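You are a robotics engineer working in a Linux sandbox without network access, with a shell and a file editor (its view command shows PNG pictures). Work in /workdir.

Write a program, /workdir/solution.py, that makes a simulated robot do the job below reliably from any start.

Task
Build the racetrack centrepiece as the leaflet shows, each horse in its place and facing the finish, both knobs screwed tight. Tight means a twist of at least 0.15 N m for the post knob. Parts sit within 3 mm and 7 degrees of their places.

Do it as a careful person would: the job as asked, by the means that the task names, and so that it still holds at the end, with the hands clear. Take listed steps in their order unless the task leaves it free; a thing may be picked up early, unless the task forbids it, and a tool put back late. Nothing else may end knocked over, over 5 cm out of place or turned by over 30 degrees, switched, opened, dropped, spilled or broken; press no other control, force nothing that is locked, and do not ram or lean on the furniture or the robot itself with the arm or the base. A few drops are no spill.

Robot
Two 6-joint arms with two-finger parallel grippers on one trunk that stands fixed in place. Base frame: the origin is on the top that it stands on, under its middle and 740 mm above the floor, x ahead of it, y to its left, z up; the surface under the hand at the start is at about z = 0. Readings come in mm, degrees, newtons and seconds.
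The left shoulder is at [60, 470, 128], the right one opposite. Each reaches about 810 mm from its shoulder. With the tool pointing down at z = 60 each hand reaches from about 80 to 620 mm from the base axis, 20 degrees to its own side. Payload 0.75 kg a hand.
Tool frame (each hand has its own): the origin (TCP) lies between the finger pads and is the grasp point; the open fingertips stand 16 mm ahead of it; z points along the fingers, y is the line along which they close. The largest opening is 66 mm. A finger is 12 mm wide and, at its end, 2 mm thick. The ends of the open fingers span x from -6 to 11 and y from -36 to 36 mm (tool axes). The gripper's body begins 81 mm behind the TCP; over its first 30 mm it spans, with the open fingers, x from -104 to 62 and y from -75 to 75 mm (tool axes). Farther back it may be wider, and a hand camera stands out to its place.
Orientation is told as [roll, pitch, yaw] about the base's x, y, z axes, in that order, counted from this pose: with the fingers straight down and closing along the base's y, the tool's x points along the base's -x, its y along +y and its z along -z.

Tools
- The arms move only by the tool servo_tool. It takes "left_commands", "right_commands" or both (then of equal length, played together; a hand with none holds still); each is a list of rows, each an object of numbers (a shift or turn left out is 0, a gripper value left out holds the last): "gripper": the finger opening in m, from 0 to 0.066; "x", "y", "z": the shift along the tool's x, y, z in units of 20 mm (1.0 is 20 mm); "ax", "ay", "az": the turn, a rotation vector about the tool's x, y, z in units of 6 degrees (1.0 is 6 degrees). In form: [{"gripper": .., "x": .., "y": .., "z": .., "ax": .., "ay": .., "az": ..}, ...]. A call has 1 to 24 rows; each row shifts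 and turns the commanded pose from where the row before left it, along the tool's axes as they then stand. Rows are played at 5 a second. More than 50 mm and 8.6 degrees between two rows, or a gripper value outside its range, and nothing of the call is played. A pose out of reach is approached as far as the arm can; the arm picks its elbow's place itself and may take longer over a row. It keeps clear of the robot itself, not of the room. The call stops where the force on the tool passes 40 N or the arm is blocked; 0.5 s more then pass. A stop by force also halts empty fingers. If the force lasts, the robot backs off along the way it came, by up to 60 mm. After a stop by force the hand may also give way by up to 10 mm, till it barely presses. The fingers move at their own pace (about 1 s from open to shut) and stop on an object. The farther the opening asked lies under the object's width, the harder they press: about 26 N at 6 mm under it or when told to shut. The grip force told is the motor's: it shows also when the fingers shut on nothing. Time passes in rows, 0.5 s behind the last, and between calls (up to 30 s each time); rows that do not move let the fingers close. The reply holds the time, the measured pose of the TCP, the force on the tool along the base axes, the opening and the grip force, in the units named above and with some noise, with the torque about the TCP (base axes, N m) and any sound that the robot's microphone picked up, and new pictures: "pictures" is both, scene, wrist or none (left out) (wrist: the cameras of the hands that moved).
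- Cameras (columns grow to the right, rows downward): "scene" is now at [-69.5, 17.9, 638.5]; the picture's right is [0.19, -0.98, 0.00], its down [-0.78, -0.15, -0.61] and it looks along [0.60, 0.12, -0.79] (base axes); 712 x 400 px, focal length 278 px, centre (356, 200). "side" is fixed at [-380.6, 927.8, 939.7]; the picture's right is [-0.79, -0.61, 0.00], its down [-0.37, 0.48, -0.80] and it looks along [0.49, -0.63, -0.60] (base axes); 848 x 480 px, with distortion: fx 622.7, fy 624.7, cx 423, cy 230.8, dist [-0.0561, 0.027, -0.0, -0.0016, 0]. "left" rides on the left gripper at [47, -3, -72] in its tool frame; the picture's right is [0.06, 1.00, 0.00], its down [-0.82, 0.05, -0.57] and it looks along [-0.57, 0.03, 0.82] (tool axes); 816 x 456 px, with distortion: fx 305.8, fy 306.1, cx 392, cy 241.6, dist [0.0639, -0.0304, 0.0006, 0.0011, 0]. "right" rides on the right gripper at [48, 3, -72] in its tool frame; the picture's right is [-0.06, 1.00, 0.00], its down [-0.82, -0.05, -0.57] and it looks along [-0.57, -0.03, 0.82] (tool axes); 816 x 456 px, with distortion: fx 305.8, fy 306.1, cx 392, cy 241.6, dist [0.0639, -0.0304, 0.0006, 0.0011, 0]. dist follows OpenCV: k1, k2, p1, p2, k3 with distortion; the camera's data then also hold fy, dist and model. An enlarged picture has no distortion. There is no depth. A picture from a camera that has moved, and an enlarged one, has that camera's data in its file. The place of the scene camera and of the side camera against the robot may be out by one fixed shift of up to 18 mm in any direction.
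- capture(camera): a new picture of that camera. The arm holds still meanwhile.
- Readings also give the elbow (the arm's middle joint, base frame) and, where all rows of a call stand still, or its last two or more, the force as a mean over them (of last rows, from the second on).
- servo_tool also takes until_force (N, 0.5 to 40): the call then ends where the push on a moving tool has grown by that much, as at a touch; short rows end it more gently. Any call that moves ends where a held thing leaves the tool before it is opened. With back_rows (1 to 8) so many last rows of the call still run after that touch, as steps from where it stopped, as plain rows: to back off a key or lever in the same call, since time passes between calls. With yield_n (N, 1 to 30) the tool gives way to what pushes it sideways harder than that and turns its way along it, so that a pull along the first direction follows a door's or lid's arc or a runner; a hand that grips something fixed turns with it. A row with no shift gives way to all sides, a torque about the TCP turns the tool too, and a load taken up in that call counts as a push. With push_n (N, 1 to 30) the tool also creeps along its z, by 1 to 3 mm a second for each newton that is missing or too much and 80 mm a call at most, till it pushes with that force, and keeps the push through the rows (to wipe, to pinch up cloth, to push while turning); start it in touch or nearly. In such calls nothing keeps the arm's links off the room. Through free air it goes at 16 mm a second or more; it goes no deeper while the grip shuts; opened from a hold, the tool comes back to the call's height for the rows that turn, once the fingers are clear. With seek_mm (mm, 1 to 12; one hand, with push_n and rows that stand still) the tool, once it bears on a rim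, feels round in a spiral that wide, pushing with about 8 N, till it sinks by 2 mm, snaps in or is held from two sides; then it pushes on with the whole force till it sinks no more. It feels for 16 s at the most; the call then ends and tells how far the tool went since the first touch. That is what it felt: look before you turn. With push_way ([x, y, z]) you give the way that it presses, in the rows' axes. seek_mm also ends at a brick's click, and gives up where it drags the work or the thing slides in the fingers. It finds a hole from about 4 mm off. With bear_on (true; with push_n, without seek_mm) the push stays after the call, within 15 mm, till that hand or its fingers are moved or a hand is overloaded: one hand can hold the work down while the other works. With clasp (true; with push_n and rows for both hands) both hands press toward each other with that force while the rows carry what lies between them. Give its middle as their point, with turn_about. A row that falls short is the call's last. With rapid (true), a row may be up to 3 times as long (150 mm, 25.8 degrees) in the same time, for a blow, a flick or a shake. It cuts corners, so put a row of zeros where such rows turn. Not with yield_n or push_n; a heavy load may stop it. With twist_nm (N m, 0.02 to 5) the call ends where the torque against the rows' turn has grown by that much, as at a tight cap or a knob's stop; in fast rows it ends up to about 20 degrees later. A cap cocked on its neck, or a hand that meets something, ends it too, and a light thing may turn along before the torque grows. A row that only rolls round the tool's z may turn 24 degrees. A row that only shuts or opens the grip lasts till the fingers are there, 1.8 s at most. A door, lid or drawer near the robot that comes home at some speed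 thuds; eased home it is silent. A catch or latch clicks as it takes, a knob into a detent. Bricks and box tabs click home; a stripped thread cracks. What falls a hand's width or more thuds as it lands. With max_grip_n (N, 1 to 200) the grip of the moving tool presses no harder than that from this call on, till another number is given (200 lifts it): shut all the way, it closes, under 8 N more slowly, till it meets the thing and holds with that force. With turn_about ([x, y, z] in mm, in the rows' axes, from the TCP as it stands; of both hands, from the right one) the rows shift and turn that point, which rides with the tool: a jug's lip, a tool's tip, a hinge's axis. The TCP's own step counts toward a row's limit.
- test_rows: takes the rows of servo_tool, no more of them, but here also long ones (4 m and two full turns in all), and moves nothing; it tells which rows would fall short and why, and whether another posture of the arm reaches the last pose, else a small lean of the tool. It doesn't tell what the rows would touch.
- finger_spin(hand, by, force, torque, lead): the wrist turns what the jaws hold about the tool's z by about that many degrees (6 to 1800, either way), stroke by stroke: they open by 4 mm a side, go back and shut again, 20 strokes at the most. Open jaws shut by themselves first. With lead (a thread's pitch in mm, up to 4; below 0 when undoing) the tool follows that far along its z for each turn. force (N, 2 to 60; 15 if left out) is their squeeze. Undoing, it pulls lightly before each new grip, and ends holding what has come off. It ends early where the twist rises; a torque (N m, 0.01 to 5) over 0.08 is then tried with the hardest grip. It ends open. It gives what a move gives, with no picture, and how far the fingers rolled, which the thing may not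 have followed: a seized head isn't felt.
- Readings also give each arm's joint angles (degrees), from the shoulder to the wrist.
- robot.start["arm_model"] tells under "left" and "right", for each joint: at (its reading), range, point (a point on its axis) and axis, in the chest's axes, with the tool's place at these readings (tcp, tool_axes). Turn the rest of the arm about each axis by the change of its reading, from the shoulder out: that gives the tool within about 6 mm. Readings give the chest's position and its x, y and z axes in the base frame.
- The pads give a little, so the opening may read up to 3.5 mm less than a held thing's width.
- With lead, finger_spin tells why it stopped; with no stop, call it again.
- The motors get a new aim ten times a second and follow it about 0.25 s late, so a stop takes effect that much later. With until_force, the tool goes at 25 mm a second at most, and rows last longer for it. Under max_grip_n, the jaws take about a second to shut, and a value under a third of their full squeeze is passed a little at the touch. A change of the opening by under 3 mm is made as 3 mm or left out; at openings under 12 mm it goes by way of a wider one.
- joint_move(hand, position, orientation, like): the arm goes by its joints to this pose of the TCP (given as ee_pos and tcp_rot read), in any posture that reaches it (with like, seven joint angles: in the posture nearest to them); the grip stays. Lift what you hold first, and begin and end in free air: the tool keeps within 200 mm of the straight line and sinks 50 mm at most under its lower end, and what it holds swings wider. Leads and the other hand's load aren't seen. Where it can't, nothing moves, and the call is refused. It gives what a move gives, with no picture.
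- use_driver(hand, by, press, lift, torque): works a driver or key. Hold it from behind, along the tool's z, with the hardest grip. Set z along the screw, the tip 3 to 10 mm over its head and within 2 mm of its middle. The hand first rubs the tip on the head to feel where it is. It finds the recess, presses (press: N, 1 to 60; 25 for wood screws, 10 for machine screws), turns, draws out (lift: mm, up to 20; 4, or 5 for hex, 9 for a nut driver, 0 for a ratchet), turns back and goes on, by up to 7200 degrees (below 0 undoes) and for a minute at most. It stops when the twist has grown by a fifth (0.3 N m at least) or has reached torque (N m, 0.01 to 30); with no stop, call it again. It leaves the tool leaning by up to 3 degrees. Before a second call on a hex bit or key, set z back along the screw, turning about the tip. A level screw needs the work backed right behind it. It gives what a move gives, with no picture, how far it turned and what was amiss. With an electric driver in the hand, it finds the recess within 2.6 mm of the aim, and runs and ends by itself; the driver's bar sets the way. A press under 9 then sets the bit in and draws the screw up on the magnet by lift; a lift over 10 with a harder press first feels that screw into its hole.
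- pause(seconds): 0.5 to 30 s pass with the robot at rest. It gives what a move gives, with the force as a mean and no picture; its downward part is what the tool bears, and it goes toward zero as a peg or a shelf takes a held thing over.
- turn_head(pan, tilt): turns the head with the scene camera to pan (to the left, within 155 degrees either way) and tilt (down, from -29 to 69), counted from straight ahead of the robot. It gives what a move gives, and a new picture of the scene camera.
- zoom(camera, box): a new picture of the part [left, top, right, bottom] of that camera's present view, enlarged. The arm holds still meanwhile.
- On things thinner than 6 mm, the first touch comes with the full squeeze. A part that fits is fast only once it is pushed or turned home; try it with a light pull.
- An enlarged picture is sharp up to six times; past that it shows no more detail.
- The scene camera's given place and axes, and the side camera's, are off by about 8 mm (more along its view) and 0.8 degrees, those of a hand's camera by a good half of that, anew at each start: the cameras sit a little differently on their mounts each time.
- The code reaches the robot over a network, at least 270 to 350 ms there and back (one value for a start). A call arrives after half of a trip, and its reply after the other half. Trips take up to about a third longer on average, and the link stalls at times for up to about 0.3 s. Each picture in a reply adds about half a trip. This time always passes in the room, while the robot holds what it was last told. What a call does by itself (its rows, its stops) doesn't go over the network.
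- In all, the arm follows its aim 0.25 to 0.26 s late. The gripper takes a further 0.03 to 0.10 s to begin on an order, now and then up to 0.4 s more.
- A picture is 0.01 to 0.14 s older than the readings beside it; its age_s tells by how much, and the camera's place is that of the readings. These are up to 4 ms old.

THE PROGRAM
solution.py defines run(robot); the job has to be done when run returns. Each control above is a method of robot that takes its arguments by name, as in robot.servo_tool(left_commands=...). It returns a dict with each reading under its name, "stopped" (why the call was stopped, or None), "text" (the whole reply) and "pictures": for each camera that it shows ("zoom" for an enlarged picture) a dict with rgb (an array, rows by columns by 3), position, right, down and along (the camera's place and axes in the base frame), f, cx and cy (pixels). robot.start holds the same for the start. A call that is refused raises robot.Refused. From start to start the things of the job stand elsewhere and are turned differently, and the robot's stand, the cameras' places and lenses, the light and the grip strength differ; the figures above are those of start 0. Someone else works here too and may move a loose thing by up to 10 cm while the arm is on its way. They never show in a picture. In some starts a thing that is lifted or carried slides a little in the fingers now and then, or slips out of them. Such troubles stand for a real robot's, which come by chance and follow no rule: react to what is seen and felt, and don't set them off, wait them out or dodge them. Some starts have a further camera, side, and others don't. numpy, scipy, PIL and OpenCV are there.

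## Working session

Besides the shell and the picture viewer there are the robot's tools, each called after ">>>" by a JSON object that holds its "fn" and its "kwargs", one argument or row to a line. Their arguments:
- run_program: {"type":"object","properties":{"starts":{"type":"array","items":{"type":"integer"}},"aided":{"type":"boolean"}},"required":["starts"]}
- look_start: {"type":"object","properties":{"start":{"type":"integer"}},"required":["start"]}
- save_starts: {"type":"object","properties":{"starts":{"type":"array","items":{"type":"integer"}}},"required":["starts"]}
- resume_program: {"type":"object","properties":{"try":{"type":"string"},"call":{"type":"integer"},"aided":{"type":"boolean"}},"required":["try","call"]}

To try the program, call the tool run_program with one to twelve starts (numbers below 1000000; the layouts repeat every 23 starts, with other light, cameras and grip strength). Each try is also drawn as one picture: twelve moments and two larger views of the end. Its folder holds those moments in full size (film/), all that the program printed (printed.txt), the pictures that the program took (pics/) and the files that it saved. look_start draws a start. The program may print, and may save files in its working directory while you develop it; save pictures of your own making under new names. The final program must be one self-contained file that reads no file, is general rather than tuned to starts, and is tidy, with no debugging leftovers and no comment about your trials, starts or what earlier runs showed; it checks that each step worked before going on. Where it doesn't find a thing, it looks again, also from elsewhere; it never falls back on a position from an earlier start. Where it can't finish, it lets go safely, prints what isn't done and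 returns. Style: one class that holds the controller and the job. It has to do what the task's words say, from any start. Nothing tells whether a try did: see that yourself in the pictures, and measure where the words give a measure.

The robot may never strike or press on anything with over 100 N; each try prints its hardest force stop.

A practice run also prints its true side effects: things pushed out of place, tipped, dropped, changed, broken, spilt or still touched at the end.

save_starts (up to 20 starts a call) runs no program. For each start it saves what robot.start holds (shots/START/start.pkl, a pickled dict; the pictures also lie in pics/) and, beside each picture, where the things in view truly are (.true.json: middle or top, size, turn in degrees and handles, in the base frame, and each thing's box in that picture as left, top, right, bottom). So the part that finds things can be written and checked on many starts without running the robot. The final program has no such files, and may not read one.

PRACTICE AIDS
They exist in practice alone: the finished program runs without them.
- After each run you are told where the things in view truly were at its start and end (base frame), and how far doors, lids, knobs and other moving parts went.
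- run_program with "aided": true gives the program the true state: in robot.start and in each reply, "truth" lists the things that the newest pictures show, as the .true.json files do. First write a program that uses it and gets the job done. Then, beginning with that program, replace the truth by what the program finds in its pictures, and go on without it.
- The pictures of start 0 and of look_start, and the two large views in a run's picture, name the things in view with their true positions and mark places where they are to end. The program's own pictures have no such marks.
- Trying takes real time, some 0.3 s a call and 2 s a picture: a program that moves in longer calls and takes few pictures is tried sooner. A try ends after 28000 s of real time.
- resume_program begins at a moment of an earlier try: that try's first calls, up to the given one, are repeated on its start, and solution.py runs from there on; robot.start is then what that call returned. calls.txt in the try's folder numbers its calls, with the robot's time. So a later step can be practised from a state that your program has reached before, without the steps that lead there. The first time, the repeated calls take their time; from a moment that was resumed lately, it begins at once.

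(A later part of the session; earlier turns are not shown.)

```bash
cd /workdir && ls && wc -l src/*.py && cat mk.sh mkx.sh && ls exp runs | head -80
```

```text
__pycache__
dev.py
exp
lib.py
mk.sh
mkx.sh
mont.py
pics
runs
shots
solution.py
src
start0
tab.py
tmp
    66 src/00_head.py
   137 src/01_geom.py
   263 src/02_shapes.py
   268 src/03_vision.py
   257 src/10_core.py
   184 src/20_calib.py
   144 src/30_plan.py
   241 src/40_find.py
   164 src/50_hold.py
   353 src/60_move.py
    91 src/65_screw.py
   136 src/70_job.py
     4 src/99_run.py
  2308 total
#!/bin/bash
cd /workdir
cat $(ls src/*.py | grep -v 99_) > lib.py
if [ -z "$1" ]; then cat src/*.py | grep -v '#D$' > solution.py; else cat lib.py dev.py $1 > solution.py; fi
python3 -m py_compile solution.py
#!/bin/bash
cd /workdir; cat exp/common.py exp/$1.py > tmp/e.py; ./mk.sh tmp/e.py
exp:
common.py
e1.py
e10.py
e11.py
e12.py
e13.py
e14.py
e15.py
e16.py
e2.py
e3.py
e4.py
e5.py
e6.py
e7.py
e8.py
e9.py
k0.py
lib0.py
v0.py

runs:
002_start0
003_start0
004_start0
004_start3
005_start0
006_start0
006_start2
006_start5
006_start8
007_start23
007_start24
007_start25
007_start26
007_start27
007_start28
007_start29
007_start30
007_start31
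007_start32
007_start33
007_start34
008_start23
008_start32
009_start0
009_start1
009_start4
010_start0
010_start4
011_start0
011_start24
011_start31
011_start4
011_start6
012_start0
012_start4
013_start24
013_start27
013_start29
013_start31
014_start29
015_start29
016_start29
017_start29
018_start29
019_start29
020_start24
020_start26
020_start29
020_start34
021_start24
021_start25
021_start26
021_start28
021_start29
021_start34
022_start24
022_start25
```

```bash
cd /workdir && cat src/00_head.py src/01_geom.py src/02_shapes.py
```

```text
"""Builds the racetrack centrepiece with two soft arms."""
from functools import cache
from itertools import product
from types import SimpleNamespace as Record

import cv2
import numpy as np
from numpy.linalg import inv, norm
from scipy.optimize import least_squares
from scipy.spatial import ConvexHull
from scipy.spatial.transform import Rotation

HANDS = ("left", "right")
OTHER = {"left": "right", "right": "left"}
TOOL_DOWN = np.diag([-1.0, 1.0, -1.0])
TOOL_ON_WRIST = np.array([[0.0, 0.0, 1.0], [0.0, 1.0, 0.0], [-1.0, 0.0, 0.0]])
JOINTS = [0, 1, 3, 4, 5, 6]
STIFFNESS = np.array([3.0, 3.0, 6.3, 1.3, 2.4, 1.0])  # N m a degree
WIDEST = 66.0
FINGERTIPS = 16.0
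APPROACH = 55.0
HOVER = 12.0
STATION_COST = 4.0
HANDOVER_COST = 4.5
ASKEW_COST = 9.0
MOST_MOVES, MOST_MISHAPS = 160, 30
HANDOVER_SLACK = 10.0
# A knob's thread: how high over its seat it begins, and its pitch.
THREAD = 7.6
PITCH = 1.25
KNOB_OPENING = 37.0
# Twists that the wrist reads, its own friction included: a knob meets its seat, is tight, is well tight.
SEATING, TIGHT, WELL_TIGHT = 0.1, 0.2, 0.255
# Clearances: fingers to floors and to things, palm and links to floors and to things, the arm to itself.
LEAST_ROOM = np.array([1.5, 1.5, 8.0, 8.0, 3.0])
GOOD_ROOM = np.array([4.5, 7.0, 25.0, 25.0, 14.0])

# Ways in which a part may have shifted between the fingers: along the tool's x and z, and about its y.
SLIPS = np.array([(x, 0, z, 0, swing, 0) for swing in (0, -12, 12) for x, z in ((0, 0), (-7, 0), (7, 0), (0, -7), (0, 7))])

# Board frame: origin on the top face midway between the two post sockets,
# x along the track towards the finish, y towards the infield.
BOARD_HEIGHT = 20.0
TRAY_HEIGHT = 18.0
PEG = 11.0
BOARD_X = (-310.0, 50.0)
BOARD_Y = (-108.0, 150.0)
TRACK_Y = 72.0
WORK_X = (-730.0, 570.0)
WORK_Y = (-410.0, 385.0)
HOLES = np.array([
    (-230, 126), (-150, 126), (-70, 126), (-283, 85), (-193, 85), (-148, 85), (-58, 85),
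    (-177, 53), (-143, 53), (-272, 18), (-238, 18), (-82, -17), (-48, -17), (-202, -52),
    (-168, -52), (-283, -85), (-193, -85), (-148, -85), (-58, -85), (0, 85), (0, -85)], float)
HOLES = np.c_[HOLES, np.zeros(len(HOLES))]
# Where the thick upright strokes of the word FINISH stand along the banner.
STEMS = np.array([-40.5, -24.3, 5.5, 29.7, 40.5])


class Trouble(Exception):
    """A step did not work out; lost names a part whose pose can no longer be trusted."""

    def __init__(self, message, lost=None):
        super().__init__(message)
        self.lost = lost


# ---------------------------------------------------------------- rigid motions (mm, degrees)

def frame(rotation=np.eye(3), origin=(0, 0, 0)):
    rotation = np.asarray(rotation, float)
    out = np.zeros(np.broadcast_shapes(rotation.shape[:-2], np.shape(origin)[:-1]) + (4, 4))
    out[..., :3, :3] = rotation
    out[..., :3, 3] = origin
    out[..., 3, 3] = 1
    return out


def turn(axis, degrees):
    """Rotation matrices about the x (0), y (1) or z (2) axis."""
    angle = np.radians(degrees)
    i, j = (axis + 1) % 3, (axis + 2) % 3
    out = np.zeros(np.shape(angle) + (3, 3))
    out[..., axis, axis] = 1
    out[..., i, i] = out[..., j, j] = np.cos(angle)
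    out[..., j, i] = np.sin(angle)
    out[..., i, j] = -np.sin(angle)
    return out


def shift(x=0.0, y=0.0, z=0.0):
    return frame(origin=(x, y, z))


def motion(step):
    """The frame for six numbers: a shift and a rotation vector."""
    step = np.asarray(step, float)
    return frame(Rotation.from_rotvec(step[..., 3:], degrees=True).as_matrix(), step[..., :3])


def amount(pose):
    """The six numbers of a frame."""
    vector = Rotation.from_matrix(pose[..., :3, :3]).as_rotvec(degrees=True)
    return np.concatenate([pose[..., :3, 3], vector], -1)


def carry(pose, points):
    return np.asarray(points, float) @ np.swapaxes(pose[..., :3, :3], -1, -2) + (
        pose[..., None, :3, 3] if pose.ndim > 2 else pose[:3, 3])


def unit(vector):
    vector = np.asarray(vector, float)
    return vector / np.maximum(norm(vector, axis=-1, keepdims=True), 1e-12)


def angle_between(a, b):
    return np.degrees(np.arccos(np.clip(np.sum(unit(a) * unit(b), -1), -1, 1)))


def heading(vector):
    return np.degrees(np.arctan2(vector[..., 1], vector[..., 0]))


def blend(start, end, shares):
    """Frames on the straight way between two frames."""
    return start @ motion(np.outer(shares, amount(inv(start) @ end)))


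def row_between(start, end):
    """The servo_tool row that leads from one frame to another."""
    step = amount(inv(start) @ end) / (20, 20, 20, 6, 6, 6)
    return dict(zip(("x", "y", "z", "ax", "ay", "az"), map(float, step)))


# ---------------------------------------------------------------- cameras

def make_view(picture, pose):
    """A picture with its lens; pixel centres lie at whole numbers. mask tells where to search it for parts."""
    return Record(rgb=np.asarray(picture["rgb"]), pose=pose, mask=1.0,
                  focal=np.array([picture["f"], picture.get("fy", picture["f"])], float),
                  centre=np.array([picture["cx"], picture["cy"]]) - 0.5,
                  dist=np.array(picture.get("dist", np.zeros(5)), float))


def told_pose(picture):
    u, _, vt = np.linalg.svd(np.array([picture["right"], picture["down"], picture["along"]], float).T)
    return frame(u @ vt, picture["position"])


def project(view, points, pose=None):
    pose = view.pose if pose is None else pose
    local = (np.asarray(points, float) - pose[:3, 3]) @ pose[:3, :3]
    depth = np.maximum(local[..., 2], 1e-3)
    x, y = local[..., 0] / depth, local[..., 1] / depth
    if view.dist.any():
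        k1, k2, p1, p2, k3 = view.dist
        r2 = np.minimum(x * x + y * y, 2.6)
        gain = 1 + r2 * (k1 + r2 * (k2 + r2 * k3))
        x, y = (x * gain + 2 * p1 * x * y + p2 * (r2 + 2 * x * x),
                y * gain + 2 * p2 * x * y + p1 * (r2 + 2 * y * y))
    return np.stack([x, y], -1) * view.focal + view.centre


def sight(view, pixels):
    """Unit rays through pixels, in the base frame."""
    flat = (np.asarray(pixels, float).reshape(-1, 2) - view.centre) / view.focal
    if view.dist.any():
        flat = cv2.undistortPointsIter(flat[:, None], np.eye(3), view.dist, None, None, (1, 20, 0))[:, 0]
    return unit(np.c_[flat, np.ones(len(flat))] @ view.pose[:3, :3].T)


def onto_level(view, pixels, height):
    rays = sight(view, pixels)
    reach = (height - view.pose[2, 3]) / np.minimum(rays[:, 2], -1e-3)
    return view.pose[:3, 3] + rays * reach[:, None]


def sample(image, pixels):
    """Interpolated values of an image at pixels of any shape."""
    flat = np.asarray(pixels, np.float32).reshape(-1, 2)
    count = len(flat)
    flat = np.pad(flat, ((0, -count % 256), (0, 0))).reshape(-1, 256, 2)
    values = cv2.remap(image, flat, None, cv2.INTER_LINEAR, borderMode=cv2.BORDER_REPLICATE)
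    return values.reshape((-1,) + image.shape[2:])[:count].reshape(np.shape(pixels)[:-1] + image.shape[2:])


def in_picture(view, pixels, margin=0):
    size = np.array(view.rgb.shape[1::-1])
    return np.all((pixels >= margin) & (pixels <= size - 1 - margin), -1)


def dark_spots(rgb, widest=31):
    """Centres of small dark blobs on a lighter ground."""
    value = cv2.GaussianBlur(rgb.max(2).astype(np.float32), (0, 0), 0.6)
    ground = cv2.morphologyEx(value, cv2.MORPH_CLOSE, np.ones((widest, widest), np.uint8))
    mask = (value < 0.58 * ground) & (ground > 35)
    _, _, stats, centres = cv2.connectedComponentsWithStats(mask.astype(np.uint8))
    left, top, width, height, area = stats[1:].T
    keep = ((area > 6) & (area < widest * widest) & (area > 0.45 * width * height) & (left > 0) & (top > 0)
            & (left + width < rgb.shape[1]) & (top + height < rgb.shape[0]))
    return centres[1:][keep]

# ---------------------------------------------------------------- shapes, as unions of convex solids

def block(xs, ys, zs):
    return np.array([(x, y, z) for x in xs for y in ys for z in zs], float)


def plate(profile, half):
    return np.array([(x, y, z) for x, z in profile for y in (-half, half)], float)


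def lathe(profile, x=0.0, y=0.0, sides=20):
    ring = np.radians(np.arange(sides) * 360 / sides)
    gain = 2 / (1 + np.cos(np.pi / sides))
    return np.array([(x + gain * r * np.cos(a), y + gain * r * np.sin(a), z) for r, z in profile for a in ring])


def peg(x=0.0):
    return "wood", lathe([(3, 0), (3, 1.3 - PEG), (1.7, -PEG)], x, sides=10)


def faces(points):
    """The outward planes of a convex solid."""
    planes = ConvexHull(points).equations
    return planes[np.sort(np.unique(planes.round(3) + 0.0, axis=0, return_index=True)[1])]


def bulk(points):
    """The planes of a simple solid, filled up to a common count, for collision checks."""
    planes = faces(points)
    return planes[np.arange(10) % len(planes)]


def make_shape(*solids, coarse=None, bore=0.0):
    """A shape from (paint, corners) pairs.

    coarse gives simple solids round it in place of its bounding box. bore is the radius of a hole in the underside
    of a piece of turned metal, whose sharp edges show from close by even within its outline."""
    edges, sides, paints = [], [], []
    for paint, points in solids:
        hull = ConvexHull(points)
        for facet, neighbours in enumerate(hull.neighbors):
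            for corner, other in enumerate(neighbours):
                if facet < other and hull.equations[facet, :3] @ hull.equations[other, :3] < 0.99999:
                    edges.append(points[np.delete(hull.simplices[facet], corner)])
                    sides.append(hull.equations[[facet, other]])
                    paints.append(paint)
    ring = lathe([(bore, 0)]) if bore else np.zeros((0, 3))
    for ends in zip(ring, np.roll(ring, 1, 0)):
        edges.append(ends)
        sides.append([(0, 0, -1, -20), (*sum(ends), -1e6)])
        paints.append("bore")
    sides = np.array(sides)
    planes = [faces(points) for _, points in solids]
    corners = np.concatenate([points for _, points in solids])
    low, high = corners.min(0), corners.max(0)
    return Record(
        solids=[points for _, points in solids], coats=[paint for paint, _ in solids],
        corners=corners, middle=(low + high) / 2, radius=norm(high - low) / 2,
        edges=np.array(edges), sides=sides, paints=np.array(paints),
        sharp=(bore > 0) & (angle_between(sides[:, 0, :3], sides[:, 1, :3]) > 48),
        planes=np.concatenate(planes), starts=np.cumsum([0] + [len(p) for p in planes[:-1]]),
        bulk=np.array([bulk(points) for points in coarse or [block(*zip(low, high))]]))


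def depth_in(shape, points):
    """For each point and each of a shape's solids, about how far the point lies outside; below 0 inside."""
    return np.maximum.reduceat(points @ shape.planes[:, :3].T + shape.planes[:, 3], shape.starts, 1)


def simple_shape(paint, *solids):
    return make_shape(*[(paint, points) for points in solids], coarse=solids)


def skin(corners, spacing=15.0):
    """Points over the faces of a solid whose eight corners are in the order of a block's."""
    points = corners.reshape(2, 2, 2, 3)
    for axis in range(3):
        near, far = np.moveaxis(points, axis, 0)
        count = int(norm(far - near, axis=-1).max() / spacing) + 2
        points = np.moveaxis(np.linspace(near, far, count), 0, axis)
    outside = np.ones(points.shape[:3], bool)
    outside[1:-1, 1:-1, 1:-1] = False
    return points[outside]


def finger_solids(opening):
    """Each finger as three tapering pieces; a section is z, its x range and its y range from the inner face's tip."""
    sections = [(FINGERTIPS, (-5.5, 7), (0, 2)), (-34, (-20, 23), (3.6, 24)), (-44, (-22, 31), (4.3, 32)),
                (-72, (-26, 33), (6.3, 33))]
    return [np.array([(s[1][i], side * (opening / 2 + s[2][j]), s[0]) for i in (0, 1) for j in (0, 1) for s in pair])
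            for side in (-1, 1) for pair in zip(sections, sections[1:])]


PALM = [block((-26, 26), (-75, 75), (-112, -70)), block((-12, 12), (-12, 12), (-72, -58)),
        block((26, 62), (-16, 16), (-104, -68)), block((-104, -55), (-22, 22), (-140, -84)),
        block((-60, 34), (-34, 34), (-160, -108)), block((-32, 32), (-34, 34), (-225, -160))]
PALM_SKIN = [skin(solid, 18) for solid in PALM]
PALM_SHAPE = simple_shape("black", *PALM)


@cache
def fingers(opening):
    shape = simple_shape("black", *finger_solids(opening))
    shape.skins = [skin(solid, 6 if solid[:, 2].max() > 0 else 12) for solid in shape.solids]
    return shape


def gaps(solids, poses, groups, most=60.0):
    """For each pose, the least distance from groups of points that ride with it to any of the solids."""
    least = np.full(len(poses), most)
    for points in groups:
        middle = (points.min(0) + points.max(0)) / 2
        rough = (solids[..., :3] @ carry(poses, middle[None])[:, 0].T + solids[..., 3:]).max(1).T
        pose, solid = np.nonzero(rough - norm(points - middle, axis=1).max() < least[:, None])
        planes = (solids[solid] @ poses[pose]).astype(np.float32)
        spots = np.c_[points, np.ones(len(points))].astype(np.float32).T
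        heights = (planes.reshape(-1, 4) @ spots).reshape(len(pose), solids.shape[1], len(points))
        np.minimum.at(least, pose, heights.max(1).min(1))
    return least


def horse_shape(colour):
    pieces = [
        [(-39, 35.5), (-36, 38.5), (-23, 40), (-18.5, 38), (-22.5, 32.5), (-30, 31.5)],
        [(-37, 46.5), (-29.5, 41), (-27, 38), (-36, 38.5)],
        [(-22.5, 32.5), (-18.5, 38), (2, 37), (19, 31.5), (17.5, 20.5), (-13, 17), (-19, 20.5)],
        [(2, 37), (16, 46), (25, 47.5), (30, 46), (22.5, 36.5), (19, 31.5)],
        [(25, 47.5), (29.5, 52), (30, 46)],
        [(22.5, 36.5), (30, 46), (37, 37.5), (38.5, 35), (36, 31.5), (32, 32)],
        [(17.5, 27), (24.5, 25), (22.5, 20), (17.5, 20.5)], [(24.5, 25), (37, 15.5), (35.5, 12), (22.5, 20)],
        [(10, 19), (17.5, 20.5), (20, 14), (14, 15)], [(20, 14), (11, 7.5), (8.5, 11), (14, 15)],
        [(-11, 17.5), (-13, 15.5), (-19, 13), (-23.5, 15), (-18.5, 18)], [(-19, 13), (-23.5, 7), (-27, 8), (-23.5, 15)],
        [(-22, 29), (-19, 20.5), (-28, 18.5), (-30, 23.5)], [(-28, 18.5), (-35, 13), (-38, 16), (-30, 23.5)]]
    return make_shape(*[(colour, plate(piece, 6)) for piece in pieces],
                      (colour, block((-30, 30), (-7, 7), (0, 6))), peg(-17), peg(17))


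def make_grasps(shape, holds, edge_holds, twists):
    """Tool frames on a part, and the part's width at each; holds close along its y, edge holds along its z."""
    tools, widths = np.zeros((0, 4, 4)), []
    for roll, tilts, group in ((0, (-8, -4, 4, 8, *range(-180, 180, 15)), holds),
                               (90, [side + tilt for side in (0, 180) for tilt in (-30, -15, -7, 0, 7, 15, 30)], edge_holds)):
        for (x, z, width, depth), tilt, flip in product(group, tilts, (0, 180)):
            tool = frame(turn(0, roll) @ turn(1, tilt) @ turn(2, flip) @ TOOL_DOWN, (x, 0, z)) @ shift(z=depth - FINGERTIPS)
            known = np.isclose(tools[:, None], twists @ tool).all((2, 3)).any()
            palm, tips = (depth_in(shape, carry(tool, np.concatenate(skins))).min() for skins in (PALM_SKIN, fingers(width).skins))
            if not known and palm > 7 and tips > -1.2:
                tools = np.r_[tools, [tool]]
                widths.append(width)
    return tools, np.array(widths)


def make_kind(shape, paint, symmetry, sink=PEG, span=0, holds=(), edge_holds=(), rests=()):
    """A kind of part, whose frame stands on its seat, into which it sinks by so much at x = +-span.

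    A hold is (x, z, width, depth of the fingertips); rests are the (axis, angle) turns by which it can lie,
    the usual one first."""
    coloured = np.concatenate([points for points, coat in zip(shape.solids, shape.coats) if coat == shape.coats[0]])
    spots = np.random.default_rng(0).uniform(coloured.min(0), coloured.max(0), (900, 3))
    twists = frame(turn(2, np.arange(symmetry) * 360 / symmetry))
    grasps, widths = make_grasps(shape, holds, edge_holds, twists)
    foot = -shape.corners[:, 2].min()
    core = spots[depth_in(shape, spots)[:, np.array(shape.coats) == shape.coats[0]].min(1) < 0][:120]
    return Record(shape=shape, paint=paint, symmetry=twists, round=symmetry > 4, snug=symmetry > 4 and foot > 0, sink=sink, foot=foot,
                  feet=np.array([(-span, 0, -foot), (span, 0, -foot)]), grasps=grasps, widths=widths, holds=holds,
                  core=core, centre=core.mean(0), rests=[turn(axis, angle) for axis, angle in rests])


UPRIGHT = (0, 0)
KINDS = {colour + " horse": make_kind(
    horse_shape(colour), colour, 1, span=17, holds=[(0, 26, 13, 4), (14, 29, 13, 4), (-15, 28, 13, 4)],
    edge_holds=[(-2, 21, 42, 3), (-2, 21, 42, 1.5)], rests=[UPRIGHT, (0, 88.5), (0, -88.5), (1, 184.7)])
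    for colour in ("purple", "yellow", "blue", "red")}
KINDS["fence"] = make_kind(
    make_shape(("white", block((-58, 58), (-5, 5), (24, 34))), ("white", block((-45, 45), (-2.5, 2.5), (10, 15))),
               *[("white", block((x - 4.5, x + 4.5), (-4.5, 4.5), (0, 24))) for x in (-45, 45)], peg(-45), peg(45)),
    "white", 2, span=45, holds=[(x, 28, 10, 7) for x in (0, -20, 20)],
    edge_holds=[(x, 22, 24, 2.4) for x in (0, -25, 25)] + [(x, 29, 10, 2.4) for x in (-57, 57)],
    rests=[UPRIGHT, (0, 90), (0, 180)])
KINDS["bush"] = make_kind(
    make_shape(("roses", lathe([(10.9, 16.2), (13.6, 20.8), (14.6, 26), (13.6, 31.2), (10.9, 35.8), (6.6, 39), (1.5, 40.5)])),
               ("stone", lathe([(10.8, 0), (12.4, 16)])), peg()),
    "leaves", 24, holds=[(0, 25, 29, 6), (0, 6, 23, 4)], rests=[UPRIGHT, (1, 82), (1, 160)])
KINDS["podium"] = make_kind(
    make_shape(("lacquer", lathe([(19, 0), (19, 20)])), peg()),
    "black", 24, holds=[(0, 11, 38, 5)], rests=[UPRIGHT, (1, 32.5), (1, 180), (1, 90)])
KINDS["trophy"] = make_kind(
    make_shape(("gold", lathe([(11, 0), (11, 6.5), (3, 10)])), ("gold", lathe([(3, 9), (3, 19)], sides=10)),
               ("gold", lathe([(4, 18), (10, 21.7), (12.5, 29.5), (13, 42)]))),
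    "gold", 24, 6, holds=[(0, 34, 26, 6), (0, 3, 22, 4)], rests=[UPRIGHT, (1, 87), (1, 180)])
KINDS["post"] = make_kind(
    make_shape(("white", block((-8, 8), (-8, 8), (0, 84))), ("wood", block((-4.8, 4.8), (-4.8, 4.8), (-PEG, 0))),
               ("steel", lathe([(3, 84), (3, 118), (1.6, 120)], sides=10))),
    "white", 4, span=7, holds=[(0, 62, 16, 4), (0, 46, 16, 4), (0, 22, 16, 4)], rests=[UPRIGHT, (1, 90)])
KINDS["banner"] = make_kind(
    make_shape(("red", block((-96, 96), (-9, 9), (0, 26)))),
    "red", 2, 36, span=85, holds=[(x, 13, 18, 5) for x in (0, -30, 30)],
    edge_holds=[(x, 13, 26, 4) for x in (0, -45, 45)], rests=[UPRIGHT, (0, 90)])
KINDS["knob"] = make_kind(
    make_shape(("gold", lathe([(8, 11), (12, 13.5), (12.6, 24), (9, 29), (3, 31)])), ("gold", lathe([(8, 0), (8, 16)])),
               bore=3.3),
    "gold", 24, 10, holds=[(0, 20, 25, 6), (0, 3.5, 16, 4)],
    rests=[(1, 93), UPRIGHT, (1, 73), (1, 126), (1, 162), (1, 180)])


def swap_costs(kind, giver, width):
    """How awkward it is to take a part from fingers at the frame giver, for each of its twists and grasps."""
    takers = inv(giver) @ kind.symmetry[:, None] @ kind.grasps
    angle = angle_between(takers[..., :3, 2], (0, 0, 1))
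    cost = np.where((angle > 58) & (angle < 142), ((angle - 90) / 45) ** 2, np.inf)
    room = np.full(cost.shape, 9.0)
    for grip, (giver_slack, taker_slack) in product(np.unique(kind.widths), ((0, HANDOVER_SLACK), (HANDOVER_SLACK, 0))):
        pair = fingers(round(width + giver_slack)), fingers(round(grip + taker_slack))
        for back in (0, 20):
            poses = shift(z=back * (giver_slack > 0)) @ takers @ shift(z=-back * (taker_slack > 0))
            for one, other, relation in ((*pair, poses), (*pair[::-1], inv(poses))):
                live = np.isfinite(cost) & (kind.widths == grip) & (room > 2.5)
                solids = np.r_[one.bulk, PALM_SHAPE.bulk]
                room[live] = np.minimum(room[live], gaps(solids, relation[live], other.skins + PALM_SKIN, 9.0))
    return np.where(room > 2.5, cost + ((9 - room) / 3.5) ** 2, np.inf)


@cache
def swap_table(name):
    """The cost of handing a part over from each of its grasps to each other one."""
    kind = KINDS[name]
    coarse = Record(**{**vars(kind), "symmetry": kind.symmetry[::3 if kind.round else 1]})
    return np.array([swap_costs(coarse, grasp, width).min(0) for grasp, width in zip(kind.grasps, kind.widths)])


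# The leaflet's steps: each part with its place in the board's frame.
STEPS = [
    ("purple horse", (-255, 18, 0), 0), ("yellow horse", (-185, -52, 0), 0), ("blue horse", (-160, 53, 0), 0),
    ("red horse", (-65, -17, 0), 0), ("fence", (-103, 85, 0), 0), ("fence", (-103, -85, 0), 0),
    ("fence", (-238, 85, 0), 0), ("fence", (-238, -85, 0), 0), ("bush", (-230, 126, 0), 0), ("bush", (-70, 126, 0), 0),
    ("podium", (-150, 126, 0), 0), ("trophy", (-150, 126, 14), 0), ("post", (0, 85, 0), 0), ("post", (0, -85, 0), 0),
    ("banner", (0, 0, 84), 90), ("knob", (0, 85, 110), 0), ("knob", (0, -85, 110), 0)]
# Where the kit packs its white parts, in their tray's frame.
SLOTS = {"fence": [(30, y) for y in (-78, -28, 22, 72)], "post": [(-70, -53), (-70, 27)]}

BOARD = make_shape(("wood", block(BOARD_X, BOARD_Y, (-BOARD_HEIGHT, 0))))
GRASS = make_shape(*[("grass", block(BOARD_X, ys, (-0.1, 0))) for ys in ((BOARD_Y[0], -TRACK_Y), (TRACK_Y, BOARD_Y[1]))])
MOUTHS = make_shape(*[("dark", block((x - 5, x + 5), (y - 5, y + 5), (-0.1, 0)) if x == 0 else
                       lathe([(3.15, -0.1), (3.15, 0)], x, y, 10)) for x, y, _ in HOLES])
STUD = make_shape(("steel", lathe([(3, 0.5), (3, 8), (1.6, 10)], sides=10)))
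TRAY = make_kind(make_shape(("tray", block((-100, 100), (-100, 100), (-TRAY_HEIGHT, 0)))), "tray", 4, rests=[UPRIGHT])
LEAFLET = make_shape(("white", plate([(0, 0), (1, 0), (164, 281), (163, 282)], 210) @ turn(2, 90).T),
                     coarse=[plate([(-2, 0), (200, 0), (166, 284), (161, 284)], 211) @ turn(2, 90).T])
TABLE = simple_shape("table", block((-3000, 3000), (-3000, 3000), (-100, 0)))
# Kept clear, counted from the board: the wall behind it and the bench space of the kit beside it.
SURROUNDINGS = simple_shape(
    "table", block((-3000, 3000), (388, 600), (-20, 1500)), block((440, 900), (190, 400), (-20, 290)),
    lathe([(32, -20), (28, 175)], 487, 65, 8), lathe([(40, -20), (40, 0)], 493, -65, 8),
    lathe([(22, 0), (22, 190)], 493, -65, 8), block((570, 900), (-120, 130), (-20, 70)))
ARM_BASE = simple_shape("black", lathe([(110, 0), (110, 22)], sides=8), lathe([(72, 0), (66, 85)], sides=8),
                        lathe([(56, 0), (56, 165)], sides=8), block((-200, 0), (-70, 70), (0, 75)))
KEEP_OUT = simple_shape("black", lathe([(100, 0), (100, 72)], sides=8))
UPPER_ARM = simple_shape("black", block((-30, 330), (-42, 42), (-50, 50)))
FOREARM = simple_shape("black", block((-35, 325), (-42, 42), (-34, 34)))
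POLE = simple_shape("black", lathe([(52, 0), (52, 45)], 5, 0, 8),
                    np.r_[block((-25, 35), (-30, 30), (0,)), block((-90, -28), (-35, 35), (400,))],
                    np.r_[block((-90, -28), (-35, 35), (400,)), block((-130, -30), (-50, 50), (700,))])
```

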